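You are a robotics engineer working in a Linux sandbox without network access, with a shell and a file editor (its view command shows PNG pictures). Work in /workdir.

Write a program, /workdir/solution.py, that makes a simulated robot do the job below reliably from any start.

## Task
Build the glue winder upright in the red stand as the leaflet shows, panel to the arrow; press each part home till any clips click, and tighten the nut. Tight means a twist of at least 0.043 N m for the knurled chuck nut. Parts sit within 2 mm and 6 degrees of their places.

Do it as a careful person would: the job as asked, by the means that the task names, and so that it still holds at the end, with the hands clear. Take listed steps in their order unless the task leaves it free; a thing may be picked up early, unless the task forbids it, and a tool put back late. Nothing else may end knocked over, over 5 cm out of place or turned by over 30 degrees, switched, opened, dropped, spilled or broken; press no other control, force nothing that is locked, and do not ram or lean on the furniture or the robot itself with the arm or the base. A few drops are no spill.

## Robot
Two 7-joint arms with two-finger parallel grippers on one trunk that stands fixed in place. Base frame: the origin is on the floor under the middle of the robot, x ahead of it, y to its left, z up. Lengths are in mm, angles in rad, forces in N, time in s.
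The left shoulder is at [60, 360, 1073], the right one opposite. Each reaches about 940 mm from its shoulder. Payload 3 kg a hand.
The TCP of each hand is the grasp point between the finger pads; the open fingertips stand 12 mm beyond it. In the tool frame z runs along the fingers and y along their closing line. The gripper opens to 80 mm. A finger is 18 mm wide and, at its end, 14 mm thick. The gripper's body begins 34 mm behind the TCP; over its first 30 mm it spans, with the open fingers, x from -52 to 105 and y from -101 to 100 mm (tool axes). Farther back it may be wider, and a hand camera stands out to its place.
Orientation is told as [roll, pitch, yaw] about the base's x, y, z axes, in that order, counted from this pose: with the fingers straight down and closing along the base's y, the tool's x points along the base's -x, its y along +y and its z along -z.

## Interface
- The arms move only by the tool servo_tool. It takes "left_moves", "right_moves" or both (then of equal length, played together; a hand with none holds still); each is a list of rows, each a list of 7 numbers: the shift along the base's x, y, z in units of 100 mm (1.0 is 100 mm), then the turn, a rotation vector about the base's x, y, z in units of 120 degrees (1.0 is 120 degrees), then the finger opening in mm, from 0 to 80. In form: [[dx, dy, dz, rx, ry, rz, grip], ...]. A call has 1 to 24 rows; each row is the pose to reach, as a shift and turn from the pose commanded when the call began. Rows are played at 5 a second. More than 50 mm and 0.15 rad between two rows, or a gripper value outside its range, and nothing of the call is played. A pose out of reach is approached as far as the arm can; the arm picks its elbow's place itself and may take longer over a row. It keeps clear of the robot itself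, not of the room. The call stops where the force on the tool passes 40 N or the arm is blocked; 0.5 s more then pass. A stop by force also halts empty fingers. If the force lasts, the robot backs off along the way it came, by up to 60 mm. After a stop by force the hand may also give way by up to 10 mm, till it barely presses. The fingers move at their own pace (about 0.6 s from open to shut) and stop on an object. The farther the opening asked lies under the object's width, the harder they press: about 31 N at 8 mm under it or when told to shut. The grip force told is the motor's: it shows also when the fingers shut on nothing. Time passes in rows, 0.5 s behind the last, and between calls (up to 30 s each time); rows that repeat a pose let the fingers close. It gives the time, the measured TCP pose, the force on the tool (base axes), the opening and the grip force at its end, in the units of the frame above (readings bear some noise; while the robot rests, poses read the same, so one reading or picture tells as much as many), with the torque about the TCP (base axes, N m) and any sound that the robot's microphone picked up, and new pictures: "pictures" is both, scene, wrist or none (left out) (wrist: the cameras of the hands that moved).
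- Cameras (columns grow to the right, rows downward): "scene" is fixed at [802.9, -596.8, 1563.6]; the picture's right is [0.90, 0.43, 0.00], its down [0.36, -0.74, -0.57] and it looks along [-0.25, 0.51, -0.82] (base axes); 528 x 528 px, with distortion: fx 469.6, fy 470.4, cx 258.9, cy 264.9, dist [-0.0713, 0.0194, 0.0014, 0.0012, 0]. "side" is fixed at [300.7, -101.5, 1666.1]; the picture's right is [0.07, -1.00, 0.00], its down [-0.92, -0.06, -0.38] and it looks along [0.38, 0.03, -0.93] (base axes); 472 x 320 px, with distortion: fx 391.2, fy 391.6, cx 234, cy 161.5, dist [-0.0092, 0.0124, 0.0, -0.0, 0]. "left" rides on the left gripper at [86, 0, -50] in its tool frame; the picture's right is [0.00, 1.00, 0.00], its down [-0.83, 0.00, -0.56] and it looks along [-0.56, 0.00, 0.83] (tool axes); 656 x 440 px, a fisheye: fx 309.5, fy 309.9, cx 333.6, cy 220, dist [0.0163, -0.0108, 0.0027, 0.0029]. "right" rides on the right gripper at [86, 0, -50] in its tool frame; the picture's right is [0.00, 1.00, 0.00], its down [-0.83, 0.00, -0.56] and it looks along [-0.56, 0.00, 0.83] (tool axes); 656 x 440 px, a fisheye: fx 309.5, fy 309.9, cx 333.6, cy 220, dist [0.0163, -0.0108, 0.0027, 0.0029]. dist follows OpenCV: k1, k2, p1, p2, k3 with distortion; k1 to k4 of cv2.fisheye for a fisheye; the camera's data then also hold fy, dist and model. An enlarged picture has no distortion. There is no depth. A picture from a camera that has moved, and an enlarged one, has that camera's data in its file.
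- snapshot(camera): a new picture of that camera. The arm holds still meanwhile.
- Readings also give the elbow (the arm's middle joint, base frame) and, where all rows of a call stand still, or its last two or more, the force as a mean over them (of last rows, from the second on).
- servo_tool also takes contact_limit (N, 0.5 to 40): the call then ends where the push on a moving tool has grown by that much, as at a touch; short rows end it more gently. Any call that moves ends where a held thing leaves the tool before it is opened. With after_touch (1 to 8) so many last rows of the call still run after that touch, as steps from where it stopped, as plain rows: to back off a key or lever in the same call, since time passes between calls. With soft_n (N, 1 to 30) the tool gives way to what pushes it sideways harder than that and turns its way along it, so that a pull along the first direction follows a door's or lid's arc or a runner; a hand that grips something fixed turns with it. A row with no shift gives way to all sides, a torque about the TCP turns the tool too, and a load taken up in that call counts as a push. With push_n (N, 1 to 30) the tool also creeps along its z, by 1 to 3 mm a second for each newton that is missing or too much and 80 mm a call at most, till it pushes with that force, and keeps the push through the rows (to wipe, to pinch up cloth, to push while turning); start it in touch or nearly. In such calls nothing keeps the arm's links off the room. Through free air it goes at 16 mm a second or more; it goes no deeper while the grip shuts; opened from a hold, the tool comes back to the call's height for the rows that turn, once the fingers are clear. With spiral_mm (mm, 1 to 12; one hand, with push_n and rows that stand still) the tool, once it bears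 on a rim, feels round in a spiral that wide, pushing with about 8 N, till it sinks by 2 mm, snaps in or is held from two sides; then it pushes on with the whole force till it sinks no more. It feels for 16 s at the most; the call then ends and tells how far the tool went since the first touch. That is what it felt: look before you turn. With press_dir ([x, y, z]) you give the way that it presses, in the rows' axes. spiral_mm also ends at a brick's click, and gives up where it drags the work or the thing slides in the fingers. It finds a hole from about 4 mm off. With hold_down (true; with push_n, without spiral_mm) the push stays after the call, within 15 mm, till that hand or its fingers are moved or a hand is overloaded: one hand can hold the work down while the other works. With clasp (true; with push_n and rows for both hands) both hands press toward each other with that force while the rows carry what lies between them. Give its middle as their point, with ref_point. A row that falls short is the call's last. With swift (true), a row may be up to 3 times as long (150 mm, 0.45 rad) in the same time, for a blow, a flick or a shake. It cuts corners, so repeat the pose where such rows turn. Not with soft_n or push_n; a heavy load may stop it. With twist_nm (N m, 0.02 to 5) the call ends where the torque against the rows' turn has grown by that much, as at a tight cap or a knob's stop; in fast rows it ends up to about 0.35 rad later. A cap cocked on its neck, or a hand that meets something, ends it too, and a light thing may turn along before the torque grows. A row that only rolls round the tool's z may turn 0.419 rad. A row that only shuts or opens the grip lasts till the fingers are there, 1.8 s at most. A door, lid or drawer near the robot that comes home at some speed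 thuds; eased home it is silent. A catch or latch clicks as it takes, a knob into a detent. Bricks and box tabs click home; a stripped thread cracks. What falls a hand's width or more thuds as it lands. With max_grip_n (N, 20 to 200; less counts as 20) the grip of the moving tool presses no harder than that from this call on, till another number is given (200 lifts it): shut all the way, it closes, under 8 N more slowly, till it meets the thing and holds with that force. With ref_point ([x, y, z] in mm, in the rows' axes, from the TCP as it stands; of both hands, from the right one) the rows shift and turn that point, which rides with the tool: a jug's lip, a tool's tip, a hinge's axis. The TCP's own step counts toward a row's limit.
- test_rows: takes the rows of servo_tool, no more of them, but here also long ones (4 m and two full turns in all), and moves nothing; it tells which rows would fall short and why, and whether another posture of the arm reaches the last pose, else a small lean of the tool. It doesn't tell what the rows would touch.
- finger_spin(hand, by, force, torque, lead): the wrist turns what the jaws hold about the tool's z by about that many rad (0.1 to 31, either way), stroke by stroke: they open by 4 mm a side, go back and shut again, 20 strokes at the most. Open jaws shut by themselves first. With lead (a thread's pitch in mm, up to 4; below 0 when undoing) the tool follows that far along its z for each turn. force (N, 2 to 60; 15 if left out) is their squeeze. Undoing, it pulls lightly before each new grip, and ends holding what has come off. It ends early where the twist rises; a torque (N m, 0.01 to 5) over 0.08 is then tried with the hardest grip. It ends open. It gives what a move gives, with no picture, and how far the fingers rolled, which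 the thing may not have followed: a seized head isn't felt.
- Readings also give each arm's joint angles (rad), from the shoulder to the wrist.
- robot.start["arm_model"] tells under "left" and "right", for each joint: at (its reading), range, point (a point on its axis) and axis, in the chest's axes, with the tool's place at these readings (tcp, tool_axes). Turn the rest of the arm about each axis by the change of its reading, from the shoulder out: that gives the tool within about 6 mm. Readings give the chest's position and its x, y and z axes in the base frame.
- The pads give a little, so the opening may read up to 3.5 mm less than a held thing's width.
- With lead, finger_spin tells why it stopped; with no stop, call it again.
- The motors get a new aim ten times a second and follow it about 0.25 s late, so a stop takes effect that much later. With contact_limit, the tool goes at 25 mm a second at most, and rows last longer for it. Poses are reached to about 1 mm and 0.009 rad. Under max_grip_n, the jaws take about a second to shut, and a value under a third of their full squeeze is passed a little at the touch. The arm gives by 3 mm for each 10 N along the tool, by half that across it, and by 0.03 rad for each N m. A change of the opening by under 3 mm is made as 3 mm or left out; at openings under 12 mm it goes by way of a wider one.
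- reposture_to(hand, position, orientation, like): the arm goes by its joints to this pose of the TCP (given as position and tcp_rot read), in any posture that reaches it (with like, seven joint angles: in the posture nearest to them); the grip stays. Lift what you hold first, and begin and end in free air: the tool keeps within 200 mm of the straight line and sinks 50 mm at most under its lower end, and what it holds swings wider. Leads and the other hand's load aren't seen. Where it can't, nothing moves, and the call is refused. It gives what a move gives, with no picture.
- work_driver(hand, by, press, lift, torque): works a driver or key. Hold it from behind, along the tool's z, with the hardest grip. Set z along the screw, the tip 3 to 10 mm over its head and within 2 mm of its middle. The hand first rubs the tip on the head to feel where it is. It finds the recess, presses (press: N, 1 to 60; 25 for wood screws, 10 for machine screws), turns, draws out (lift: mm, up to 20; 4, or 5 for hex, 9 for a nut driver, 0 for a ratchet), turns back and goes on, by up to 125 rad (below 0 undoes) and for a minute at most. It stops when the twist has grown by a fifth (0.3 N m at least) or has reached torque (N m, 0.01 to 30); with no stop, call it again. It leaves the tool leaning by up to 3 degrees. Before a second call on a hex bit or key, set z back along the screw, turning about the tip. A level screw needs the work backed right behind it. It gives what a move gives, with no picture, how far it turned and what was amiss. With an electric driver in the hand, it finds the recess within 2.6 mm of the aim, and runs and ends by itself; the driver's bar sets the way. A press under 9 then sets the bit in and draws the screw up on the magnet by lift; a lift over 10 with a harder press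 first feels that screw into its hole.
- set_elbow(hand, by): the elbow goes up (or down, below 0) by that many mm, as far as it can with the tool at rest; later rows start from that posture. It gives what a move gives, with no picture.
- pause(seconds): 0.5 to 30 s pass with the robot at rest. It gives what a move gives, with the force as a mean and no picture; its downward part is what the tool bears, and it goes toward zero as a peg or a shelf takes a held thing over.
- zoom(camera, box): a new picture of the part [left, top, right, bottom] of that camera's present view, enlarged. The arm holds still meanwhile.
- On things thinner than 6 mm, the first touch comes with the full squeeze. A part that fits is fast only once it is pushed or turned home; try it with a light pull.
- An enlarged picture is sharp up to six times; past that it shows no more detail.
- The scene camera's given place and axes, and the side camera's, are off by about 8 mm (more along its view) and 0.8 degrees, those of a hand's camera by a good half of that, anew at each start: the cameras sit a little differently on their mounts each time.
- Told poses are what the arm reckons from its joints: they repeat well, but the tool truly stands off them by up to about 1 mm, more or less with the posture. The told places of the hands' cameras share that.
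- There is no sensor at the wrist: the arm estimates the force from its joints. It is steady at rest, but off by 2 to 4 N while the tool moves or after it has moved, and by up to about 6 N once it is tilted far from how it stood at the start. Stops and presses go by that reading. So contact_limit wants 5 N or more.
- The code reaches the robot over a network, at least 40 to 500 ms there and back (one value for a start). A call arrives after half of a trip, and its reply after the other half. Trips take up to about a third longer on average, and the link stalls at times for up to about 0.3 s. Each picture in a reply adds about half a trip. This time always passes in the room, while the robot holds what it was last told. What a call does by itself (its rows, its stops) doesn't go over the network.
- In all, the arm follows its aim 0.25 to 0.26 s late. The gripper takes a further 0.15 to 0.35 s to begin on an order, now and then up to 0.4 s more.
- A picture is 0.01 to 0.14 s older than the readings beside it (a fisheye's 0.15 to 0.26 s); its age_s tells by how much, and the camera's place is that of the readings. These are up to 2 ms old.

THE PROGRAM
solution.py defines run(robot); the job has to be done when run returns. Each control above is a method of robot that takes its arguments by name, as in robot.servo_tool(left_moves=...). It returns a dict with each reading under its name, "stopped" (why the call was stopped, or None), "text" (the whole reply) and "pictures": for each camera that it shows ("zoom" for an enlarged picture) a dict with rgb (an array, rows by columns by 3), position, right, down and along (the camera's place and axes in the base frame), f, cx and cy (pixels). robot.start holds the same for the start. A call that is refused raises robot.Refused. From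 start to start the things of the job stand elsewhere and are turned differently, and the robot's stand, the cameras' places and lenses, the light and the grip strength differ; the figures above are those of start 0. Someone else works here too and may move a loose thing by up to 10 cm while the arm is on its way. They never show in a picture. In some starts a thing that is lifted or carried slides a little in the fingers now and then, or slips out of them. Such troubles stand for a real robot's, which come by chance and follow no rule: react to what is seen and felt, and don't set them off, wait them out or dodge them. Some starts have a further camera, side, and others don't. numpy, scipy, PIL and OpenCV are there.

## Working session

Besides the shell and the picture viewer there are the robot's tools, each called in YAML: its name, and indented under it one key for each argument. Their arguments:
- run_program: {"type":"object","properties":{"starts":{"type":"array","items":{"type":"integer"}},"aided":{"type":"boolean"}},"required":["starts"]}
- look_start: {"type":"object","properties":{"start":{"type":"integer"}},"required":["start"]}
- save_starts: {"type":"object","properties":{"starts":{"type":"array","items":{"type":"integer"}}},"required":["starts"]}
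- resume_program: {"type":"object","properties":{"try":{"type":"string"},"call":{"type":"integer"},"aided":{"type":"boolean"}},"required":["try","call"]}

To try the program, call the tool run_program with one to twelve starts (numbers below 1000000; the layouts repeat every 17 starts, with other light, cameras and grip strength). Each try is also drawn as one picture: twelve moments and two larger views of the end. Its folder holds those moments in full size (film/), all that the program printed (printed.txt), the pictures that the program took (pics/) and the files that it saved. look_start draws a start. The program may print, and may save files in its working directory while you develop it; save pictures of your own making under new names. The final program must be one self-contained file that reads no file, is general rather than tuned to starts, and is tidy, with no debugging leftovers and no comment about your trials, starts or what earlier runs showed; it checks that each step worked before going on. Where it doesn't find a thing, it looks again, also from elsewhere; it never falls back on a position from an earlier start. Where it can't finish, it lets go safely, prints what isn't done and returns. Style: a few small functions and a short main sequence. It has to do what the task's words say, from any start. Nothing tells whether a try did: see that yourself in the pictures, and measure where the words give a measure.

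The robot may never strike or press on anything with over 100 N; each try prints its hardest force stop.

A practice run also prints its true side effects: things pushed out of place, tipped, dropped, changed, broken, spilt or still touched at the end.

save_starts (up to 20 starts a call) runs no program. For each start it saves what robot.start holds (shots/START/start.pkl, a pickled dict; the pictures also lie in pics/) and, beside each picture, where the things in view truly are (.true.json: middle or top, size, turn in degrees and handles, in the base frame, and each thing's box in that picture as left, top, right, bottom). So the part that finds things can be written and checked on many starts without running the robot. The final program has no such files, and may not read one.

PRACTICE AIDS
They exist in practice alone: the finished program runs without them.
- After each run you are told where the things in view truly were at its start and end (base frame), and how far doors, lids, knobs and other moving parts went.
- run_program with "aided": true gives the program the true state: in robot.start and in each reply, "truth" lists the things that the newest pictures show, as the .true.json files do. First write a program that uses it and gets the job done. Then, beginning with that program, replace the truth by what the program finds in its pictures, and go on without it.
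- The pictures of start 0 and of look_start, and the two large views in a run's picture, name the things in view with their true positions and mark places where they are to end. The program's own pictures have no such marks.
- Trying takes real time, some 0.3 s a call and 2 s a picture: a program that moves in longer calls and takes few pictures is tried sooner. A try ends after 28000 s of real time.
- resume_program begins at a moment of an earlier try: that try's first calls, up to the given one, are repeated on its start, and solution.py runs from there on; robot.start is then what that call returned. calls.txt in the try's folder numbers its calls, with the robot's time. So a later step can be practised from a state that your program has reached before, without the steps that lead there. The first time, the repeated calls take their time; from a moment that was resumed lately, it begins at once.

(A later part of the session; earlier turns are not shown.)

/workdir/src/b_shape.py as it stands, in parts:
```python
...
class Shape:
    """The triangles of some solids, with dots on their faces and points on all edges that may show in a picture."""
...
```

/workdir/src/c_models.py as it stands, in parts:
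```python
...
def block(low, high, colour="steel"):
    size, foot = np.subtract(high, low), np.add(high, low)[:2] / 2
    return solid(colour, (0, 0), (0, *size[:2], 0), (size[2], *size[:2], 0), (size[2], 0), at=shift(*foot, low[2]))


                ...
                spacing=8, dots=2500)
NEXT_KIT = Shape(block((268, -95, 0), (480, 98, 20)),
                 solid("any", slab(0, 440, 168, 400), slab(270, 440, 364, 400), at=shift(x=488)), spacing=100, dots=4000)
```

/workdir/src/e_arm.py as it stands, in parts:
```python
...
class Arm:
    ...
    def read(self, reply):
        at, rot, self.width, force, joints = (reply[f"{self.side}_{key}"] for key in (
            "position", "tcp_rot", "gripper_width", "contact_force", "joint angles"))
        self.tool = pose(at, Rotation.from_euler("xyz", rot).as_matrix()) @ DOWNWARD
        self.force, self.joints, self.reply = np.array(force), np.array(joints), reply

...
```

```bash
cd /workdir; cat src/j_hands.py src/k_build.py; cat dev/harness.py dev/harness2.py dev/e7.py dev/mk.sh
```

```text
# ---------------------------------------------------------------- taking and putting down

def over(room, arm, tool, opening, margin):
    """The tool's pose, raised till the hand and its load are that far from everything."""
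    boxes, dots = hand_boxes(opening, arm.load), room.dots()
    for _ in range(150):
        if min(gap(boxes, tool, dots), lowest(boxes, tool) - room.table - 5) >= margin:
            break
        tool = shift(z=2) @ tool
    return tool


def settled(part, at):
    """The pose with a small tilt taken out, and with its x level if the part is round and doesn't stand."""
    if not part.sides and abs(at[2, 2]) < 0.99:
        at = at @ turn(Z, np.degrees(np.arctan2(at[2, 0], -at[2, 1])))
    tilt, middle = np.cross(at[:3, :3] @ nearest_rest(at)[2, :3], Z), pose(apply(at, part.shape.middle))
    return middle @ nudge(np.r_[0, 0, 0, tilt]) @ inverse(middle) @ at if np.linalg.norm(tilt) < 0.09 else at


def measure(room, move):
    """Fits the part's pose to two close views from over it, and tells whether it is there."""
    arm, part, opening = move.arm, move.grasp.part, move.grasp.opening
    thing = room.things[part.name]
    room.park(room.other(arm))
    hover = over(room, arm, move.tool, opening, 12)
    swings = [pose(thing.middle) @ turn(Z, degrees) @ pose(-thing.middle) @ hover for degrees in (50, -50, 30, -30)]
    firsts = sorted(swings[:2], key=lambda tool: angle(tool, arm.tool)) + swings[2:] + [shift(z=50) @ hover]
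    if not any(room.try_move(arm, over(room, arm, tool, opening, 12), opening) for tool in firsts):
        room.move(arm, shift(z=30) @ hover, opening)
    views = [room.look(arm, thing.middle, part.shape.radius + 12, room.screens())]
    room.move(arm, hover, opening)
    views.append(room.look(arm, thing.middle, part.shape.radius + 12, room.screens()))
    sights = [(view, thing) for view in views]
    lock_on(sights, {thing: slack(pose(thing.middle), 4, (4, 4, 6))}, 6)
    thing.pose = settled(part, thing.pose)
    shares = fit(sights, {thing: slack(pose(thing.middle), 1, (0.01, 0.01, 2))}, (1.2,), (0.25, 0.2, 0.15, 0.1))
    return np.mean(np.nan_to_num(shares) * [view.colour_share(thing) for view in views]) > 0.2


def rise(room, arm, margin=15):
    """Goes straight up till the hand and its load are clear."""
    arm.go(path(arm.aim, over(room, arm, arm.aim, arm.width, margin), speed=8))


def grip(room, move):
    """Takes hold of the part and lifts it."""
    arm, grasp, name = move.arm, move.grasp, move.grasp.part.name
    hover = over(room, arm, move.tool, grasp.opening, 10)
    room.move(arm, hover, grasp.opening, rest=0)
    arm.home_in(move.tool)
    load = inverse(arm.tool) @ move.tool @ move.load
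    arm.set_grip(0, rest=2)
    note('  width',arm.width,'of %.1f'%grasp.width,arm.reply[arm.side+'_finger_force'])
    if not -4 < arm.width - grasp.width < 1.5:
        raise Trouble(f"the fingers didn't get the {name}")
    arm.load, arm.grasp = Thing(room.things.pop(name).shape, pose(load[:3, 3] * (1, 0, 1), move.load[:3, :3])), grasp
    rise(room, arm)


def let_go(room, arm):
    """Opens the fingers and draws them back. Gives the part that they held."""
    thing = room.things[arm.grasp.part.name] = arm.held()
    arm.load = None
    arm.set_grip(arm.grasp.opening, rest=2)
    rise(room, arm, 8)
    return thing


def put_down(room, arm, goal):
    tool = goal @ inverse(arm.load.pose)
    room.move(arm, over(room, arm, tool, arm.width, 12), rest=1)
    arm.home_in(tool)
    let_go(room, arm)


def take(room, part, plan=Planner.next_move, depth=0):
    """Takes the part by the move that the plan gives, once nothing is in the way and a close look bears it out."""
    looks = []
    for _ in range(9):
        if part.name not in room.things:
            find(room, part)
        move = plan(Planner(room, part, looks[-1] if looks else None))
        note(part.name,move.arm.side,move.grasp.side,move.grasp.tilt,'last' if move.last else 'stopover %s'%six(move.goal),move.blockers)
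        if move.blockers and depth < 2:
            near = np.r_[apply(move.tool, HAND_CORNERS), room.things[part.name].dots]
            aside = take(room, PARTS[move.blockers[0]], lambda planner: planner.move_aside(near), depth + 1)
            put_down(room, aside.arm, aside.goal)
        elif move.blockers:
            break
        elif looks and looks[-1].arm is move.arm and (len(looks) > 1 or angle(looks[-1].tool, move.tool) < 40):
            grip(room, move)
            return move
        elif measure(room, move):
            looks.append(move)
        else:
            room.lose(part.name)
            looks = []
    raise Trouble(f"the {part.name} can't be taken")


def fetch(room, part):
    """Takes the part in a way that lets it go into the build; turns it or hands it on by putting it down."""
    for _ in range(5):
        move = take(room, part)
        if move.last:
            return move
        put_down(room, move.arm, move.goal)
    raise Trouble(f"the {part.name} can't be brought into a fit position")


# ---------------------------------------------------------------- building

def watch(room, arm, point):
    """Brings the other arm's camera to where it sees the point past this arm's fingers."""
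    other, closing = room.other(arm), heading(arm.tool[:3, 1])
    facing = heading(point - other.chain.points[0])
    options = [(abs(off - 45) / 15 + away / 150 + abs(elevation - 24) / 10 + abs((azimuth - facing + 180) % 360 - 180) / 60,
                azimuth, elevation, away)
               for off in (45, 35, 55, 25, 65) for azimuth in closing + np.array([off, -off, 180 + off, 180 - off])
               for elevation in (24, 32, 40) for away in (250, 320, 400, 480, 600)]
    if not room.go_to_see(other, point, [option[1:] for option in sorted(options)]):
        raise Trouble(f"the {other.side} arm finds no place from which to watch the build")


def sight(room, arm, thing, point, radius, play=2.0):
    """Fits the thing and the build to a view of the point by each camera. Tells how well the thing shows."""
    built = [room.things[name] for name in room.built]
    views = [room.look(each, point, radius, [thing, *room.screens()]) for each in (arm, room.other(arm))]
    eye = views[0].eye
    cameras = {view.mount: slack(view.mount.pose, 1.5, spread) for view, spread in zip(views, (0.001, 0.05))}
    lock_on([(view, each) for view in views for each in built], cameras, 4)
    lock_on([(view, thing) for view in views], {thing: slack(pose(thing.middle), play, 3)}, 2.5 * play)
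    loose = {each: slack(pose(each.middle), 0.15, 0.3) for each in built[1:]}
    shares = fit([(view, each) for each in (thing, *built) for view in views],
                 {**loose, **cameras, thing: slack(pose(thing.middle), 1, 1.5)}, widths=(0.25, 0.2, 0.15, 0.1, 0.1))
    for each in (thing, *built):
        each.pose = pose(eye - views[0].eye) @ each.pose
    return np.nansum(shares[:2]) / max(np.isfinite(shares[:2]).sum(), 1)


def in_line(room, part, gate, height, now):
    """The pose in which the part is in line with the gate and that far over it, and is turned the least from now."""
    at = room.things[gate].pose @ shift(z=part.gates[gate] + height)
    spin = heading((inverse(at) @ now)[:3, 0])
    return at @ turn(Z, 180 * round(spin / 180) if part.sides else spin)


def height_over(room, arm, name):
    """How high the held part's bottom is over that of a built one."""
    return (inverse(room.things[name].pose) @ arm.held().pose)[2, 3]


def steer(room, arm, gate, heights, **options):
    """Takes the held part through these heights over the gate, in line with it."""
    tools = [in_line(room, arm.grasp.part, gate, height, arm.held().pose) @ inverse(arm.load.pose) for height in heights]
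    arm.go([shift(z=(arm.tool - arm.aim)[2, 3]) @ arm.aim_for(tool) for tool in tools], rest=1, **options)


def descend(room, arm, gate, height):
    """Lowers the held part, in line with the gate, to that height over it."""
    now = height_over(room, arm, gate) - arm.grasp.part.gates[gate]
    if now > height + 1.5:
        steer(room, arm, gate, np.linspace(now, height, int((now - height) / 4) + 2), contact_limit=12)


def check_load(room, arm):
    """Finds by both cameras how the part truly sits in the fingers."""
    for _ in range(3):
        held = arm.held()
        shown = sight(room, arm, held, held.pose[:3, 3], 38)
        arm.load.pose = inverse(arm.tool) @ held.pose
        if shown > 0.33:
            return


def enter(room, arm, gate):
    """Lowers the held part into the gate; where it lands on the rim, lifts it and tries again."""
    part = arm.grasp.part
    for tries in range(15):
        if tries % 3 == 0:
            check_load(room, arm)
        steer(room, arm, gate, (3, 1.5, 0, -1.5, -3))
        note('  peck',gate,six(inverse(room.things[gate].pose)@arm.held().pose),'h %.2f'%(height_over(room, arm, gate)-part.gates[gate]),arm.force)
        if height_over(room, arm, gate) < part.gates[gate] - 1.5:
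            return
        arm.go([shift(z=3) @ arm.aim, shift(z=6) @ arm.aim], rest=1)
    raise Trouble(f"the {part.name} doesn't go into the {gate}")


def press(arm, force, depth):
    """Pushes straight down till the force is reached or the hand has sunk that far.

    The arm bends outward under the load, so its aim is drawn back to keep the hand in place."""
    free, start = arm.force, arm.tool[:3, 3]
    inward = unit((arm.chain.points[0] - start) * (1, 1, 0))
    for _ in range(25):
        push, gone = arm.force - free, arm.tool[:3, 3] - start
        if push[2] > force or -gone[2] > depth:
            break
        down = np.clip((force - push[2]) / 2.5, 1.2, STEP)
        aside = (0.2 * down * inward + 0.15 * push) * (push[2] > 2.5) - 0.7 * gone
        arm.go([shift(*aside[:2], -down) @ arm.aim], rest=1)
        note('   press gone',arm.tool[:3,3]-start,'lag',(arm.tool-arm.aim)[:3,3],arm.force-free,arm.width,'%.1f'%angle(arm.tool,arm.aim))
    arm.go(path(arm.aim, pose(arm.tool[:3, 3] - 0.3 * Z, arm.aim[:3, :3]), speed=3))


def is_home(room, arm, part):
    """Whether the part that was let go shows at its seat."""
    thing = room.things[part.name]
    shown = sight(room, arm, thing, apply(thing.pose, (0, 0, min(part.shape.middle[2], 20))), 38)
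    at = inverse(room.things[part.base].pose) @ thing.pose
    note('SEATED',part.name,six(at),'want',part.seat,'shown %.2f'%shown)
    return shown > 0.2 and np.all(np.abs(at[:3, 3] - part.seat * Z) < (1.5, 1.5, 0.9)) and at[2, 2] > np.cos(np.radians(4))


def hold_over(room, move):
    """Brings the part over the build, and the other hand's camera to where it can watch."""
    arm, part = move.arm, move.grasp.part
    goal = in_line(room, part, list(part.gates)[0], 8, move.goal)
    room.move(arm, over(room, arm, goal @ inverse(arm.load.pose), arm.width, 7))
    watch(room, arm, goal[:3, 3])
    check_load(room, arm)


def insert(room, arm):
    """Takes the held part through its gates, presses it home and lets it go."""
    part = arm.grasp.part
    for gate in part.gates:
        descend(room, arm, gate, 3)
        if part.drop:
            check_load(room, arm)
            steer(room, arm, gate, (3, 1.5, 0, -0.5))
        else:
            enter(room, arm, gate)
    if not part.drop:
        descend(room, arm, part.base, part.seat + 4 - part.gates[part.base])
        note('   press from %.2f'%height_over(room, arm, part.base))
        press(arm, part.press, height_over(room, arm, part.base) - part.seat + DEPTH)
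    thing = let_go(room, arm)
    thing.pose = shift(z=-part.drop) @ thing.pose


def add_to_build(room, part):
    """Notes the part as built. Its pose is turned to agree with the stand's as far as its shape allows."""
    thing = room.things[part.name]
    spin = heading((inverse(room.things["stand"].pose) @ thing.pose)[:3, 0])
    thing.pose = thing.pose @ turn(Z, -180 * round(spin / 180) if part.sides else -spin)
    room.built.append(part.name)


import pickle, time, os, sys
np.set_printoptions(precision=2, suppress=True, linewidth=170)
def truth(o):
    t=o.get('truth'); t=t['things'] if isinstance(t,dict) else t
    return {x['name']:x for x in t or []}
_vi=View.__init__
def _init(s,picture,*a,**k): _vi(s,picture,*a,**k); s.rgb=picture['rgb']
View.__init__=_init
def pack(v): return dict(pic=dict(rgb=v.rgb,f=v.focal,cx=v.centre[0],cy=v.centre[1]),carrier=v.carrier,mount=v.mount.pose)
def unpack(d): return View(d['pic'],d['carrier'],d['mount'])
def draw(view,things,scale=1):
    im=view.rgb.copy()
    if scale!=1: im=cv2.resize(im,None,fx=scale,fy=scale,interpolation=cv2.INTER_CUBIC)
    for t,col in zip(things,itertools.cycle([(255,0,255),(255,255,0),(0,255,255)])):
        ids,w=view.edges(t); u=(view.pixels(apply(t.pose,t.shape.points[ids]))+.5)*scale-.5
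        for p in u: cv2.circle(im,(int(p[0]*16),int(p[1]*16)),14,col,-1,cv2.LINE_AA,4)
    return np.ascontiguousarray(im[::-1,::-1] if view.camera[2,1]>0 else im)
def sheet(ims,out,cols=3,size=560,labels=None):
    ims=[cv2.resize(i,(size,size),interpolation=cv2.INTER_AREA) for i in ims]
    for i,l in zip(ims,labels or []): cv2.putText(i,str(l),(4,16),0,.5,(255,255,0),1,cv2.LINE_AA)
    while len(ims)%cols: ims.append(np.zeros_like(ims[0]))
    cv2.imwrite(out,np.vstack([np.hstack(ims[i:i+cols]) for i in range(0,len(ims),cols)])[...,::-1])
def six(p): return np.r_[p[:3,3],np.degrees(Rotation.from_matrix(p[:3,:3]).as_rotvec())]
LONG={'tail piece':'tail piece','blue contact board':'contact board','round cell':'cell','green control board':'control board','drive motor':'motor','gearbox':'gearbox','ball bearing':'bearing','winding rod':'rod','cell sleeve':'cell sleeve','motor mount':'motor mount','tool housing':'housing','nose piece':'nose piece','chuck body':'chuck body','knurled chuck nut':'nut','collet':'collet'}
ALLSH={**SHAPES,**POSTS,'stand':STAND,'bolts':BOLTS,'leaflet':LEAFLET,'next kit':NEXT_KIT}
def freeze(room): return dict(things={n:t.pose.copy() for n,t in room.things.items()},built=list(room.built),table=room.table,misses=dict(room.misses),aims=[a.aim for a in room.arms],grasps=[a.grasp and (a.grasp.part.name,a.grasp.side,a.grasp.tilt,a.grasp.reach) for a in room.arms],arms=[(a.mount,a.grip,None if a.load is None else ([n for n in SHAPES if SHAPES[n] is a.load.shape][0],a.load.pose)) for a in room.arms])
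def thaw(room,f):
    room.things={n:Thing(ALLSH[n],p.copy()) for n,p in f['things'].items()}; room.built=list(f['built']); room.table=f['table']; room.misses=dict(f['misses'])
    for a,(m,g,l) in zip(room.arms,f['arms']): a.mount,a.grip,a.load=m,g,l and Thing(SHAPES[l[0]],l[1])
    for a,g in zip(room.arms,f.get('grasps',())): a.grasp=g and Grasp(PARTS[g[0]],g[1],g[2],g[3] if g[3] in PARTS[g[0]].tips else PARTS[g[0]].tips[0])
def note(*a): pass


import builtins, re, resource
START=int(re.findall(r'start(\d+)',os.getcwd())[-1]) if 'start' in os.getcwd() else -1
def note(*a):
    with open('log.txt','a') as f: builtins.print(*a,file=f)
class Proxy:
    def __init__(s,robot,start=None,calls=0): s.r=robot; s.start=start or robot.start; s.calls=calls; s.Refused=robot.Refused; s.last=robot.start; s.truth={}
    def __getattr__(s,name):
        f=getattr(s.r,name)
        def g(**k):
            s.calls+=1; o=f(**k); s.last=o
            if o.get('truth'): s.truth.update({LONG.get(n,n):t for n,t in truth(o).items()})
            if name!='zoom':
                extra=[l for l in o['text'].split('\n') if not re.match(r'(left_|right_|chest|t:|truth)',l) and l.strip()]
                if o.get('stopped') or any(w in o['text'] for w in ('click','sound','crack','thud')): note('   #',s.calls,name,o.get('stopped'),'|'.join(extra)[:300])
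            return o
        return g
LOOKS=[]; NDUMP=[0]
_look=Room.look
def _l(s,*a,**k): v=_look(s,*a,**k); LOOKS.append(v); del LOOKS[:-4]; return v
Room.look=_l
def dump(tag,views,things,P):
    f='d%03d_%s'%(P.calls,tag.replace(' ','_'))
    sheet([draw(v,things) for v in views],f+'.jpg',cols=len(views),size=640)
    pickle.dump(dict(views=[pack(v) for v in views],things=[([n for n in ALLSH if ALLSH[n] is t.shape][0],t.pose.copy()) for t in things],arms=[(a.tool,a.width) for a in ROOM[0].arms]),open(f+'.pkl','wb'))
ROOM=[]
def checkpoint(room,P,tag,**more):
    st={k:v for k,v in P.start.items() if k!='truth'}
    pickle.dump(dict(calls=P.calls,room=freeze(room),start=st,**more),open('cp_%s.pkl'%tag.replace(' ','_'),'wb')); note('checkpoint',tag,'call',P.calls,'t',P.last.get('t'),'cpu %.0f'%time.process_time(),'MB',resource.getrusage(0).ru_maxrss//1024)
def begin(robot):
    import signal
    def boom(*a): raise SystemExit('WATCHDOG')
    signal.signal(signal.SIGALRM,boom); signal.alarm(globals().get('WATCH',900))
    f='/workdir/dev/resume%d.pkl'%START
    if robot.start['t']>0.5:
        c=pickle.load(open(f,'rb')); P=Proxy(robot,c['start'],c['calls']); room=Room(P); thaw(room,c['room'])
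        for i,a in enumerate(room.arms): a.read(robot.start); a.aim=c['room']['aims'][i] if distance(c['room']['aims'][i],a.tool)<3 else (note('REPLAY DIVERGED'),a.tool)[1]
    else: c=None; P=Proxy(robot); room=Room(P)
    ROOM[:]=[room]
    return P,room,c
def versus(P,name,thing):
    t=P.truth.get(name)
    return '' if t is None else 'vs truth %s yaw %.1f tilt %.1f'%(thing.middle-t['centre'],t['yaw'],t['tilt'])
def use(P,room):
    g=globals()
    m0,s0=g['measure'],g['sight']
    def m1(room,move):
        th=room.things[move.grasp.part.name]; was=th.pose.copy(); ok=m0(room,move)
        note(' measure',move.grasp.part.name,ok,'moved',th.middle-apply(was,th.shape.middle),'%.1f'%angle(was,th.pose),six(th.pose),'low %.2f'%(th.dots[:,2].min()-room.floor(th.middle)),versus(P,move.grasp.part.name,th))
        dump('m',LOOKS[-2:],[th],P); return ok
    def s1(room,arm,thing,*a,**k):
        was=thing.pose.copy(); S=room.things['stand'].pose.copy(); r=s0(room,arm,thing,*a,**k); S1=room.things['stand'].pose
        note(' sight',P.calls,'moved',six(inverse(was)@thing.pose),'build',(S1-S)[:3,3],'in stand',six(inverse(S1)@thing.pose),'last',six(inverse(S1)@room.things[room.built[-1]].pose),np.round(r,2)[:2] if np.ndim(r) else '%.2f'%r)
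        dump('s',LOOKS[-2:],[thing]+[room.things[n] for n in room.built[::-1][:2]],P); return r
    g['measure'],g['sight']=m1,s1
def run(robot):
    P,room,c=begin(robot); use(P,room)
    try:
        if c is None:
            survey(room); note('missing',[n for n in PARTS if n not in room.things]); checkpoint(room,P,'survey')
        for name in [n for n in PARTS if n not in room.built][:COUNT]:
            part=PARTS[name]; part.press=FORCE.get(name,part.press)
            held=[a for a in room.arms if a.load]
            if held: arm=held[0]
            else:
                move=fetch(room,part); arm=move.arm; hold_over(room,move); checkpoint(room,P,'over '+name)
            insert(room,arm); note(is_home(room,arm,part)); add_to_build(room,part); checkpoint(room,P,name)
    except Exception as e:
        import traceback; note(traceback.format_exc()); print(room.built[-1],repr(e)[:200])
#!/bin/bash
cd /workdir; cat src/[a-x]_*.py dev/harness.py "$@" > /workdir/solution.py
```

```bash
cd /workdir; ls pics start0 start0/pics runs; ls /tmp/*.jpg /tmp/*.png 2>/dev/null | head -40; cat dev/dry.py dev/lib.py dev/dryall.sh dev/why2.py; cat dev/leaf.py | head -40
```

```text
pics:
crop.png
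crop_a.png
m.png
m2.png
p11.png
panels.png
scenes0.png
scenes1.png

runs:
002_start1
003_start2
004_start0
005_start0
006_start0
007_start0
008_start0
009_start0
009_start14
010_start18
010_start19
010_start20
010_start21
010_start22
010_start23
010_start24
010_start25
010_start26
010_start29
010_start31
010_start33
011_start0
012_start0
012_start19
013_start0
014_start0
015_start0
016_start0
017_start0
018_start0
019_start0
020_start0
021_start0
022_start0
023_start0
024_start0
025_start0
026_start0
027_start0
028_start0
028_start35
028_start36
028_start37

start0:
pics

start0/pics:
000_left.json
000_left.png
000_right.json
000_right.png
000_scene.json
000_scene.png
000_side.json
000_side.png
/tmp/a.jpg
/tmp/m.png
import os; os.environ['OPENBLAS_NUM_THREADS']='1'
exec(open('/workdir/dev/lib.py').read()); cv2.setNumThreads(1)
import types, glob, collections, traceback
STEP=2.5; DEPTH=5
class Fake:
    class Refused(Exception): pass
    def __init__(s,start):
        s.start=start; s.o=dict(start); s.ch={k:Chain(start,k) for k in('left','right')}; s.calls=0; s.rows=0; s.short=0; s.held={}
        for c in s.ch.values(): c.low=c.low-0.02; c.high=c.high+0.02
        s.cmd={k:pose(start[k+'_position'],Rotation.from_euler('xyz',start[k+'_tcp_rot']).as_matrix())@DOWNWARD for k in s.ch}
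    def put(s,k,tool,j):
        s.cmd[k]=tool; s.o.update({k+'_position':tool[:3,3],k+'_tcp_rot':Rotation.from_matrix((tool@inverse(DOWNWARD))[:3,:3]).as_euler('xyz'),k+'_joint angles':j,'stopped':None})
    def reposture_to(s,hand,position,orientation,like):
        s.calls+=1; s.rows+=25; s.rep=getattr(s,'rep',0)+1
        s.put(hand,pose(position,Rotation.from_euler('xyz',orientation).as_matrix())@DOWNWARD,np.array(like)); return dict(s.o)
    def servo_tool(s,**kw):
        s.calls+=1
        for k in s.ch:
            rows=kw.get(k+'_moves')
            if not rows: continue
            assert len(rows)<=24
            s.rows+=len(rows)+2.5; c0=last=s.cmd[k]; j=np.array(s.o[k+'_joint angles'])
            for r in rows:
                t=pose(c0[:3,3]+100*np.array(r[:3]),Rotation.from_rotvec(np.radians(120)*np.array(r[3:6])).as_matrix()@c0[:3,:3])
                assert distance(t,last)<=50 and np.radians(angle(t,last))<=.15,('row',distance(t,last),angle(t,last))
                n=s.ch[k].solve(t,j,0,25)
                if n is None: s.short+=1; s.where=traceback.extract_stack()[-4].name
                else: j=n
                last=t
            s.put(k,last,j); s.o[k+'_gripper_width']=max(rows[-1][6],s.held.get(k,0))
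        return dict(s.o)
def load(k):
    if os.path.exists(f'dev/room{k}.pkl'): st,fr=pickle.load(open(f'dev/room{k}.pkl','rb'))
    else: c=pickle.load(open(sorted(glob.glob(f'runs/*_start{k}/cp_survey.pkl'))[-1],'rb')); st,fr=c['start'],c['room']
    R=Fake(st); room=Room(R); thaw(room,fr); return R,room
rng=np.random.default_rng(int(os.environ.get('SEED',0)))
Room.look=lambda s,*a,**k: types.SimpleNamespace(colour_share=lambda t:1)
def lock_on(sights,loose,reach):
    for t in loose: t.pose=pose(rng.normal(0,.3,3))@t.pose
fit=lambda sights,*a,**k: np.ones(len(sights))
sight=lambda *a,**k:.6
def press(arm,force,depth): arm.go(path(arm.aim,shift(z=DEPTH-depth)@arm.aim))
_grip,_let=grip,let_go
LINE=[]
def grip(room,move):
    room.arms[0].robot.held[move.arm.side]=move.grasp.width-1; _grip(room,move)
    LINE.append('%s:%s%d/%d%s'%(move.grasp.part.name[:3]+move.grasp.part.name[-1],move.arm.side[0],move.grasp.side,move.grasp.tilt,'' if move.last else '>up' if move.goal[2,2]>.9 else '>lay'))
def let_go(room,arm): arm.robot.held[arm.side]=0; return _let(room,arm)
def note(*a):
    if os.environ.get('V'): print(*a)
def dry(k):
    R,room=load(k); LINE.clear(); t00=time.time(); fails=[]
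    for n,part in PARTS.items():
        t0=time.time()
        try:
            if n not in room.things: raise Trouble('missing')
            move=fetch(room,part); hold_over(room,move)
            if n=='nut' and 'dry_nut' in globals(): dry_nut(room,move.arm)
            else: insert(room,move.arm)
        except Trouble as e:
            fails.append(f'!! {n}: {e} '+'/'.join(f.name for f in traceback.extract_tb(e.__traceback__)[1:]))
            if os.environ.get('STOP'): globals().update(room=room,R=R); raise
            for a in room.arms: a.load=None; R.held.clear(); R.put(a.side,a.home,a.chain.reach(a.home)); a.read(R.o); a.aim=a.tool
        room.things[n]=Thing(part.shape,room.things[part.base].pose@shift(z=part.seat)); room.built.append(n)
        if time.time()-t0>8: LINE.append('(%.0fs)'%(time.time()-t0))
    print(k,'L%d'%(int(k)%17),' '.join(l for l in LINE if os.environ.get('ALL') or not l.endswith('/0')),'| calls',R.calls,'sim %.0f'%(R.rows/5),'short',R.short,getattr(R,'where',''),'rep',getattr(R,'rep',0),'cpu %.0f'%(time.time()-t00),flush=True)
    for f in fails: print('     ',f,flush=True)
if __name__=='__main__':
    for k in sys.argv[1:]: dry(k)
import glob
for f in sorted(glob.glob('/workdir/src/[a-x]_*.py'))+['/workdir/dev/harness.py']: exec(compile(open(f).read(),f,'exec'))
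cd /workdir; S=${1:-dry}; (timeout 560 python3 dev/$S.py 0 36 37 18 19 20 21 22 > /tmp/d1.txt 2>&1 &  timeout 560 python3 dev/$S.py 23 24 25 26 29 31 33 > /tmp/d2.txt 2>&1; wait); cat /tmp/d1.txt /tmp/d2.txt | cut -c1-260 | sed 's/  */ /g'
import sys; args=sys.argv[1:]; sys.argv=sys.argv[:1]
exec(open('dev/dry.py').read())
for a in args:
    k,n=a.split(':'); n=[x for x in PARTS if x.startswith(n)][0]; R,room=load(k); part=PARTS[n]
    for m,p in PARTS.items():
        if m==n: break
        room.things[m]=Thing(p.shape,room.things[p.base].pose@shift(z=p.seat)); room.built.append(m)
    pl=Planner(room,part); at=pl.at; th=room.things[n]; S=room.things['stand'].pose
    print('==',k,n,'mid',th.middle,'in stand',apply(inverse(S),th.middle),'axis',at[:3,2],'x',at[:3,0],'low %.1f'%np.min(th.dots[:,2]-room.floor(th.dots,-2)))
    seen=collections.defaultdict(list)
    for g in pl.grasps:
        r=g.on(room,at,0,0.7+min(0,np.min(th.dots[:,2]-room.floor(th.dots,-2))))
        tool=at@g.pose
        if abs(tool[2,1])>.35 or tool[2,2]>-.4: continue
        tag='%d/%d/%g'%(g.side,g.tilt,g.reach)
        if not r: seen['notfirm'].append(tag); continue
        tool=r[0]; c=apply(tool,HAND_CORNERS)
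        if gap(HAND,tool,th.dots)<=4: w='self'
        elif np.min(c[:,2]-room.floor(c,15))<4: w='headroom'
        elif not pl.judge(g,tool): w='hit '+','.join(m for m,t in room.things.items() if m!=n and m not in pl.loose and (gap(HAND,tool,t.dots)<6 or gap(g.boxes,tool,t.dots)<.4))
        else:
            pl.spare=SPARE_AT_LEAST; w='OK '+','.join(a.side for a in room.arms if pl.reaches(a,tool,50))+str(pl.judge(g,tool)[1])
        seen[w].append(tag)
    for w,t in seen.items(): print('  ',w,len(t),' '.join(t[:9]))
exec(open('/workdir/dev/lib.py').read())
res=pickle.load(open('dev/cal1.pkl','rb'))
for f in sorted(glob.glob('runs/010_start*/survey.pkl')):
    o=pickle.load(open(f,'rb')); S=res[f,'right'][1]; t=o['truth']['leaflet']
    print(f[14:16],six(S)[[0,1,5]],'leaf',apply(inverse(S),t['centre']),t['size'],'%.1f'%(t['yaw']-heading(S[:3,0])),t['tilt'],[ (n,apply(inverse(S),x['centre']).round(),x['size']) for n,x in o['truth'].items() if n not in LONG and n not in('leaflet','grey parts board')], 'maxy %.0f'%max(apply(inverse(S),x['centre'])[1] for n,x in o['truth'].items() if n in LONG))
m=o['start']['arm_model']['right']; print(np.array(m['range']).T)
```

View /workdir/start0/pics/000_scene.png

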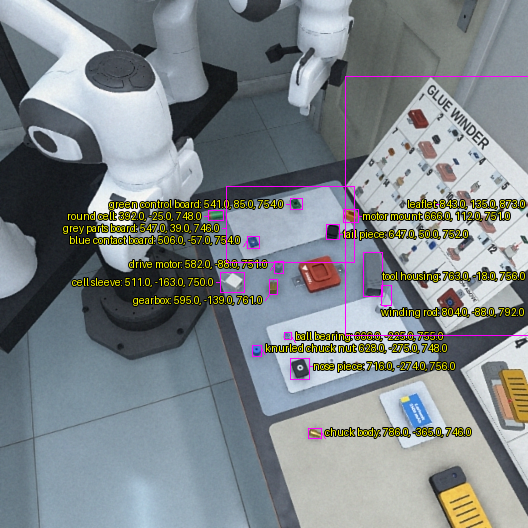

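View /workdir/pics/panels.png

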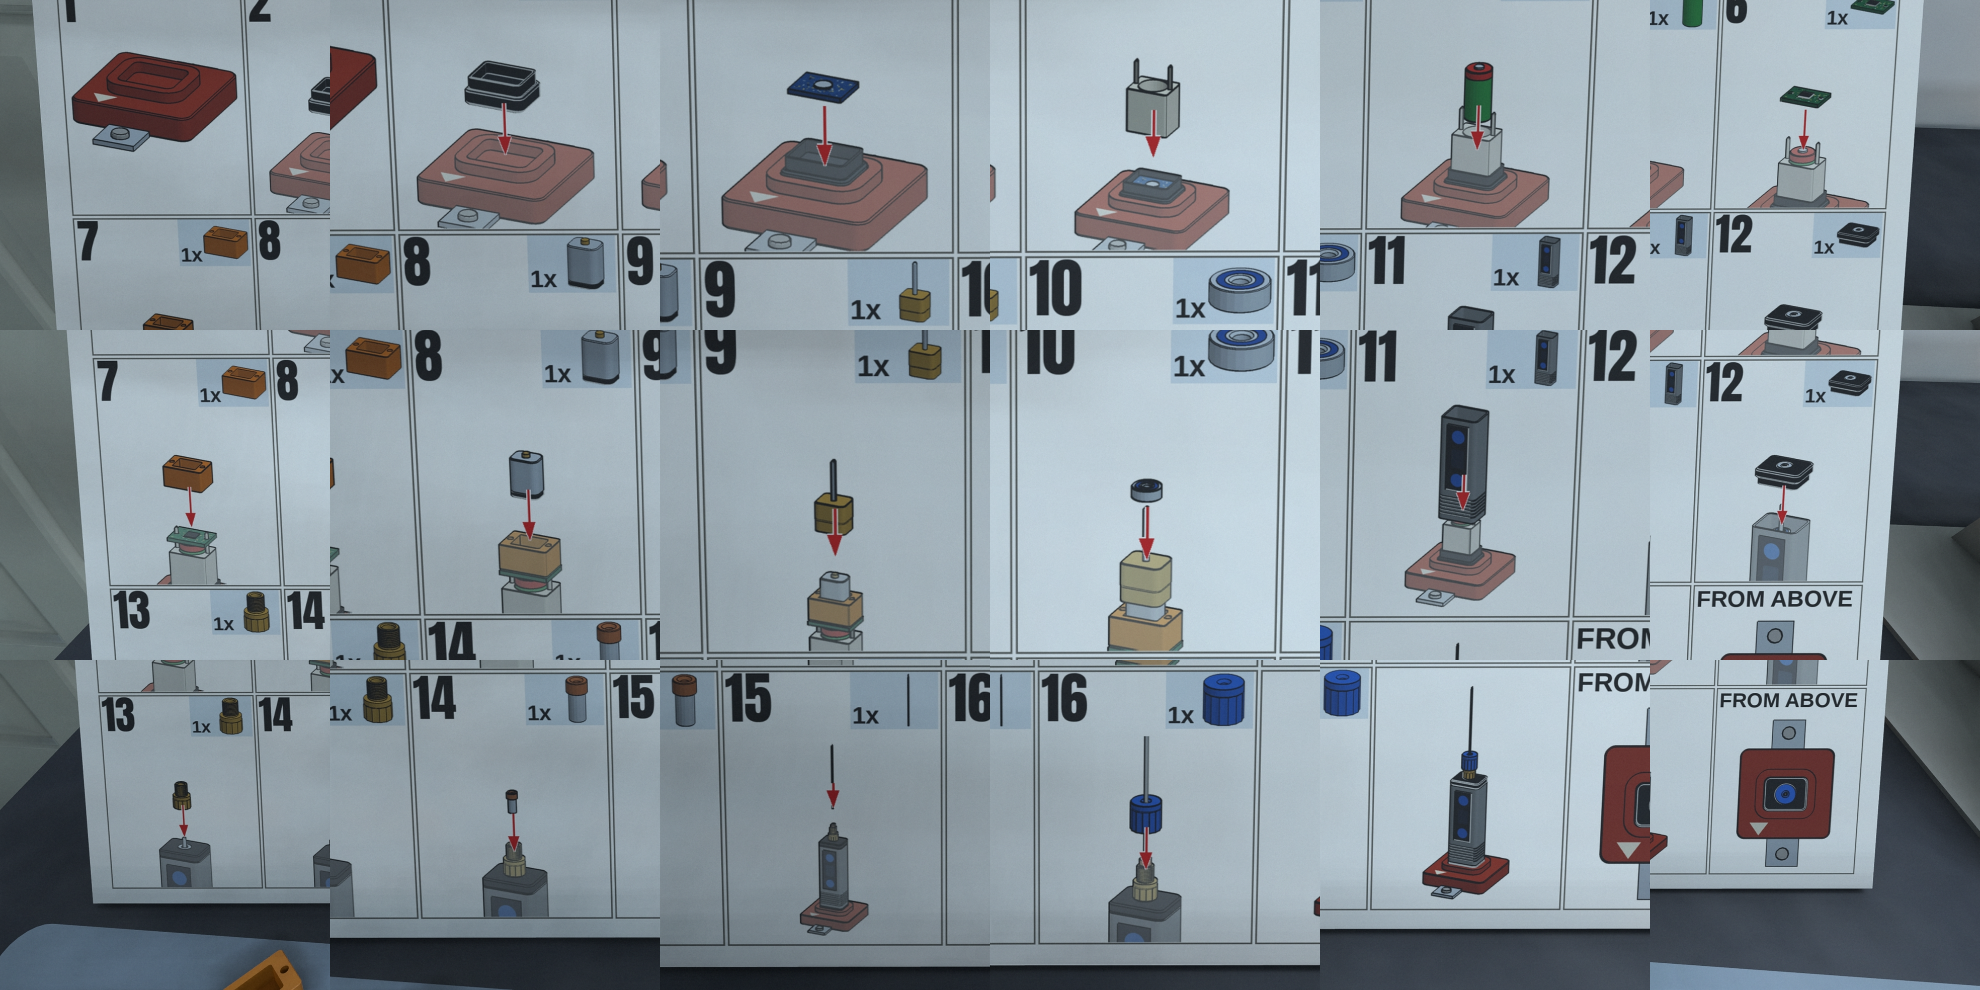

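```bash
cd /workdir; cat runs/028_start36/log.txt | cut -c1-200 | tail -60; ls runs/028_start36 | head -80
```

```text
 measure motor mount True moved [-0.22  0.18  0.76] 0.5 [549.68  93.49 744.54   0.    -0.    77.03] low 0.01 
motor mount left 180 0 last []
    home_in [-0.08 -0.79  1.31] [-0.9  0.4  1.5] None
    home_in [-0.38  0.11  0.11] [-0.4 -0.8  0.2] None
  width 18.5 of 19.3 42.0
 sight 223 moved [-0.01  0.01  0.57  0.25 -0.04  0.31] build [-0.1  -0.32  0.18] in stand [ -0.23  -0.03  73.91   0.26   0.77 179.81] last [-0.04  0.09 58.07  0.17 -0.11  0.19] 0.60
checkpoint over motor mount call 223 t None cpu 66 MB 459
 sight 226 moved [-0.    0.03 -0.01  0.06 -0.02 -0.08] build [ 0.29  0.29 -0.06] in stand [ -0.16  -0.09  67.76   0.29   0.87 179.72] last [-0.    0.1  58.07  0.17 -0.1   0.24] 0.55
  peck cell sleeve [   0.29   -0.11   38.98    0.43   -0.1  -179.85] h -2.82 [0.6 0.5 0.9]
   press from 38.98
   press gone [ 0.3 -0.2 -0.3] lag [ 0.29 -0.59  2.38] [-0.6  0.4  3.6] 18.5 0.3
   press gone [ 0.2 -0.3 -0.5] lag [ 0.88 -1.2   4.68] [-0.8  0.8  6.9] 18.5 0.3
   press gone [-0.1 -0.2 -0.3] lag [ 1.23 -1.74  7.38] [-0.4  0.7 11.6] 18.5 0.5
   press gone [-0.4  0.3 -1.1] lag [ 1.31 -1.79  9.08] [-0.3  0.3 14.2] 18.5 0.4
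   press gone [-0.3  0.2 -1.2] lag [ 1.57 -2.04 11.48] [-1.1  1.  18.9] 18.5 0.5
   press gone [-0.3  0.2 -1.2] lag [ 1.72 -2.2  12.72] [-1.3  1.  20.4] 18.5 0.5
   press gone [-0.2  0.2 -1.2] lag [ 1.99 -2.36 13.92] [-1.9  1.4 22.3] 18.5 0.5
 sight 239 moved [-0.54  0.02 -0.16 -0.01 -0.28 -0.15] build [ 0.11 -0.23 -0.05] in stand [  0.03  -0.08  61.66  -0.36   0.5  179.91] last [ 0.13  0.06 58.1   0.24 -0.11  0.31] 0.66
SEATED motor mount [  0.04  -0.09  38.07   0.34   0.28 179.86] want 37.95 shown 0.66
True
checkpoint motor mount call 239 t None cpu 68 MB 459
motor right 0 0 last []
 measure motor True moved [ 0.95 -1.13  2.22] 0.3 [ 445.19 -183.55  739.97   -0.     -0.     72.23] low 0.45 
motor right 0 0 last []
    home_in [-0.09 -0.25  2.28] [ 1.1 -0.1  1.1] None
    home_in [-0.19  0.05  0.08] [1.4 0.4 0.6] None
  width 10.9 of 12.1 42.0
 sight 253 moved [ 0.5  -0.07 -0.06 -0.33  0.42 -0.54] build [0.21 0.27 0.59] in stand [ 0.23 -0.66 82.74 -0.57 -0.1  -0.65] last [-0.09 -0.06 61.6   0.19  0.05  0.01] 0.73
checkpoint over motor call 253 t None cpu 70 MB 459
 sight 256 moved [ 0.03  0.    0.02  0.02 -0.04  0.37] build [0.76 0.08 0.28] in stand [-0.13 -0.45 78.17 -0.04 -0.03  0.24] last [-0.12 -0.08 61.52  0.44  0.16  0.07] 0.66
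  peck motor mount [-0.34  0.26 11.05 -0.08  0.04  0.17] h -2.85 [ 0.1 -0.5  0.2]
   press from 9.06
   press gone [ 0.2 -0.2 -2. ] lag [-0.31  0.14  0.46] [ 0.2  2.2 -0.7] 10.9 0.5
   press gone [ 0.3 -0.3 -4.2] lag [-0.07 -0.1   0.76] [-0.8  1.7  3.2] 10.9 0.5
   press gone [ 0.  -0.8 -4.4] lag [ 0.39 -0.82  3.06] [1.2 0.5 7.5] 10.9 0.2
   press gone [-0.2  0.1 -4.5] lag [ 0.22 -0.44  4.16] [0.4 1.  9.2] 10.9 0.2
   press gone [ 0.   0.8 -4.4] lag [0.43 0.29 5.46] [ 0.1 -0.1 11.9] 10.9 0.2
 sight 268 moved [-0.25 -0.23  0.19 -0.37 -0.68  0.08] build [-0.55  0.21  0.11] in stand [-0.49  0.08 66.55  0.39 -0.13  0.26] last [-0.27  0.02 61.43  0.59  0.16  0.07] 0.65
SEATED motor [-0.23  0.11  5.12 -0.2  -0.29  0.2 ] want 5.1 shown 0.65
True
checkpoint motor call 268 t None cpu 72 MB 459
gearbox right 90 30 last []
Traceback (most recent call last):
  File "solution.py", line 1616, in run
    move=fetch(room,part); arm=move.arm; hold_over(room,move); checkpoint(room,P,'over '+name)
  File "solution.py", line 1371, in fetch
    move = take(room, part)
  File "solution.py", line 1360, in take
    elif measure(room, move):
         ~~~~~~~^^^^^^^^^^^^
  File "solution.py", line 1597, in m1
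    th=room.things[move.grasp.part.name]; was=th.pose.copy(); ok=m0(room,move)
                                                                 ~~^^^^^^^^^^^
  File "solution.py", line 1296, in measure
    room.move(arm, shift(z=30) @ hover, opening)
    ~~~~~~~~~^^^^^^^^^^^^^^^^^^^^^^^^^^^^^^^^^^^
  File "solution.py", line 929, in move
    raise Trouble(f"the {arm.side} arm finds no clear way")
<run_path>.Trouble: the right arm finds no clear way

calls.txt
cp_cell.pkl
cp_cell_sleeve.pkl
cp_contact_board.pkl
cp_control_board.pkl
cp_motor.pkl
cp_motor_mount.pkl
cp_over_cell.pkl
cp_over_cell_sleeve.pkl
cp_over_contact_board.pkl
cp_over_control_board.pkl
cp_over_motor.pkl
cp_over_motor_mount.pkl
cp_over_tail_piece.pkl
cp_survey.pkl
cp_tail_piece.pkl
d074_m.jpg
d074_m.pkl
d083_s.jpg
d083_s.pkl
d086_s.jpg
d086_s.pkl
d097_s.jpg
d097_s.pkl
d102_m.jpg
d102_m.pkl
d113_s.jpg
d113_s.pkl
d116_s.jpg
d116_s.pkl
d121_s.jpg
d121_s.pkl
d127_m.jpg
d127_m.pkl
d136_s.jpg
d136_s.pkl
d139_s.jpg
d139_s.pkl
d152_s.jpg
d152_s.pkl
d157_m.jpg
d157_m.pkl
d167_s.jpg
d167_s.pkl
d170_s.jpg
d170_s.pkl
d182_s.jpg
d182_s.pkl
d187_m.jpg
d187_m.pkl
d196_s.jpg
d196_s.pkl
d199_s.jpg
d199_s.pkl
d210_s.jpg
d210_s.pkl
d215_m.jpg
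d215_m.pkl
d223_s.jpg
d223_s.pkl
d226_s.jpg
d226_s.pkl
d239_s.jpg
d239_s.pkl
d244_m.jpg
d244_m.pkl
d253_s.jpg
d253_s.pkl
d256_s.jpg
d256_s.pkl
d268_s.jpg
d268_s.pkl
film
film.png
log.txt
pics
printed.txt
solution.py
```

```bash
cd /workdir; python3 - <<'E'
import re
p='src/c_models.py'; s=open(p).read()
s=s.replace('''NEXT_KIT = Shape(block((268, -95, 0), (480, 98, 20)),
                 solid''','''NEXT_KIT = Shape(block((270, 6, 0), (372, 98, 5)), block((288, 30, 5), (352, 78, 24)), block((420, 22, 0), (560, 85, 35)),
                 solid''')
open(p,'w').write(s)
E
timeout 300 python3 dev/why2.py 0:hous 21:hous 26:collet 29:chuck 31:chuck
```

```text
== 0 housing mid [763.33 -17.59 754.57] in stand [ 37.74 101.72  15.02] axis [-0.38  0.93 -0.03] x [-0.93 -0.38 -0.01] low -0.5
   headroom 9 90/30/64 90/40/64 90/45/64 90/50/64 90/150/10 270/-150/10 270/-135/10 270/-40/64 270/-30/64
   self 26 90/30/40 90/30/10 90/40/40 90/40/10 90/45/40 90/45/10 90/50/40 90/50/10 90/120/64
   hit leaflet 6 90/60/64 90/75/64 270/-75/64 270/-60/64 270/-50/64 270/-45/64
   hit leaflet,cell sleeve,motor mount,control board,cell 2 90/60/40 270/-60/40
   hit leaflet,cell sleeve,motor mount,control board,gearbox,cell,bearing,motor 5 90/60/10 90/75/10 90/90/40 90/105/64 90/105/40
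   hit leaflet,cell sleeve,motor mount,control board,gearbox,cell,motor 2 90/75/40 90/90/64
   hit leaflet,cell sleeve,rod,motor mount,control board,gearbox,cell,bearing,motor 7 90/90/10 90/120/40 270/-105/64 270/-105/40 270/-90/40 270/-90/10 270/-75/10
   hit cell sleeve,rod,motor mount,control board,gearbox,cell,motor 2 90/105/10 270/-105/10
   hit rod,motor mount,control board 2 90/120/10 270/-120/10
   hit leaflet,right board,rod 1 90/135/10
   hit leaflet,right board,cell sleeve,rod,motor mount,control board,gearbox,cell,bearing,motor 2 270/-120/64 270/-120/40
   hit leaflet,cell sleeve,rod,motor mount,control board,gearbox,cell,motor 2 270/-90/64 270/-75/40
== 21 housing mid [ 830.   -217.    753.13] in stand [275.71 -41.51  12.56] axis [-0.78 -0.63  0.  ] x [ 0.63 -0.78  0.  ] low 0.0
   headroom 9 90/30/64 90/40/64 90/45/64 90/50/64 90/150/10 270/-150/10 270/-135/10 270/-40/64 270/-30/64
   self 26 90/30/40 90/30/10 90/40/40 90/40/10 90/45/40 90/45/10 90/50/40 90/50/10 90/120/64
   OK right[] 17 90/60/64 90/60/40 90/60/10 90/75/64 90/75/40 90/75/10 90/90/64 90/90/40 270/-90/64
   OK [] 9 90/90/10 90/105/64 90/105/40 90/105/10 90/120/40 270/-105/64 270/-105/40 270/-105/10 270/-90/10
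   hit next kit 5 90/120/10 90/135/10 270/-120/64 270/-120/40 270/-120/10
== 26 collet mid [ 767.   -239.    747.02] in stand [ 296.24 -101.57    6.18] axis [0. 0. 1.] x [ 0.34 -0.94  0.  ] low 0.0
   notfirm 24 0/-60/10.2 0/60/10.2 30/-60/10.2 30/60/10.2 60/-60/10.2 60/60/10.2 90/-60/10.2 90/60/10.2 120/-60/10.2
   headroom 36 0/-50/10.2 0/-45/10.2 0/-40/10.2 30/-50/10.2 30/-45/10.2 30/-40/10.2 60/-50/10.2 60/-45/10.2 60/-40/10.2
   OK right[] 56 0/-30/10.2 0/-15/10.2 0/0/10.2 0/15/10.2 0/30/10.2 0/40/10.2 0/45/10.2 0/50/10.2 30/-15/10.2
   hit right board 1 30/-30/10.2
   OK [] 38 30/40/10.2 30/45/10.2 30/50/10.2 60/30/10.2 60/40/10.2 60/45/10.2 60/50/10.2 90/30/10.2 90/40/10.2
   hit next kit 1 300/-30/10.2
== 29 chuck body mid [ 722.02 -154.7   751.06] in stand [138.79  47.24  10.78] axis [ 0.89 -0.41 -0.2 ] x [0.43 0.9  0.08] low 0.0
   headroom 2 90/40/0.8 270/-40/0.8
   notfirm 16 90/45/0.8 90/50/0.8 90/60/0.8 90/75/0.8 90/120/0.8 90/135/0.8 90/150/0.8 90/165/0.8 270/-165/0.8
   hit rod 4 90/90/0.8 90/105/0.8 270/-105/0.8 270/-90/0.8
== 31 chuck body mid [ 581.78 -384.32  753.08] in stand [69.56  5.75 11.27] axis [-0.35  0.93 -0.14] x [-0.93 -0.36 -0.02] low 2.1
   headroom 8 90/40/0.8 90/45/0.8 90/50/0.8 90/60/0.8 90/150/0.8 270/-150/0.8 270/-45/0.8 270/-40/0.8
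   hit cell sleeve,cell,control board,motor mount,motor,gearbox,bearing,housing,nose piece 4 90/75/0.8 90/90/0.8 270/-90/0.8 270/-75/0.8
   hit motor mount,motor,gearbox,bearing,housing,nose piece 1 90/105/0.8
   notfirm 4 90/120/0.8 90/135/0.8 270/-135/0.8 270/-120/0.8
   hit motor mount,housing 1 270/-105/0.8
   hit stand,tail piece,contact board,cell sleeve,cell,control board,motor mount,motor,gearbox,bearing,housing,nose piece 1 270/-60/0.8
   hit stand,bolts,tail piece,contact board,cell sleeve,cell,control board,motor mount,motor,gearbox,bearing,housing,nose piece 1 270/-50/0.8
```

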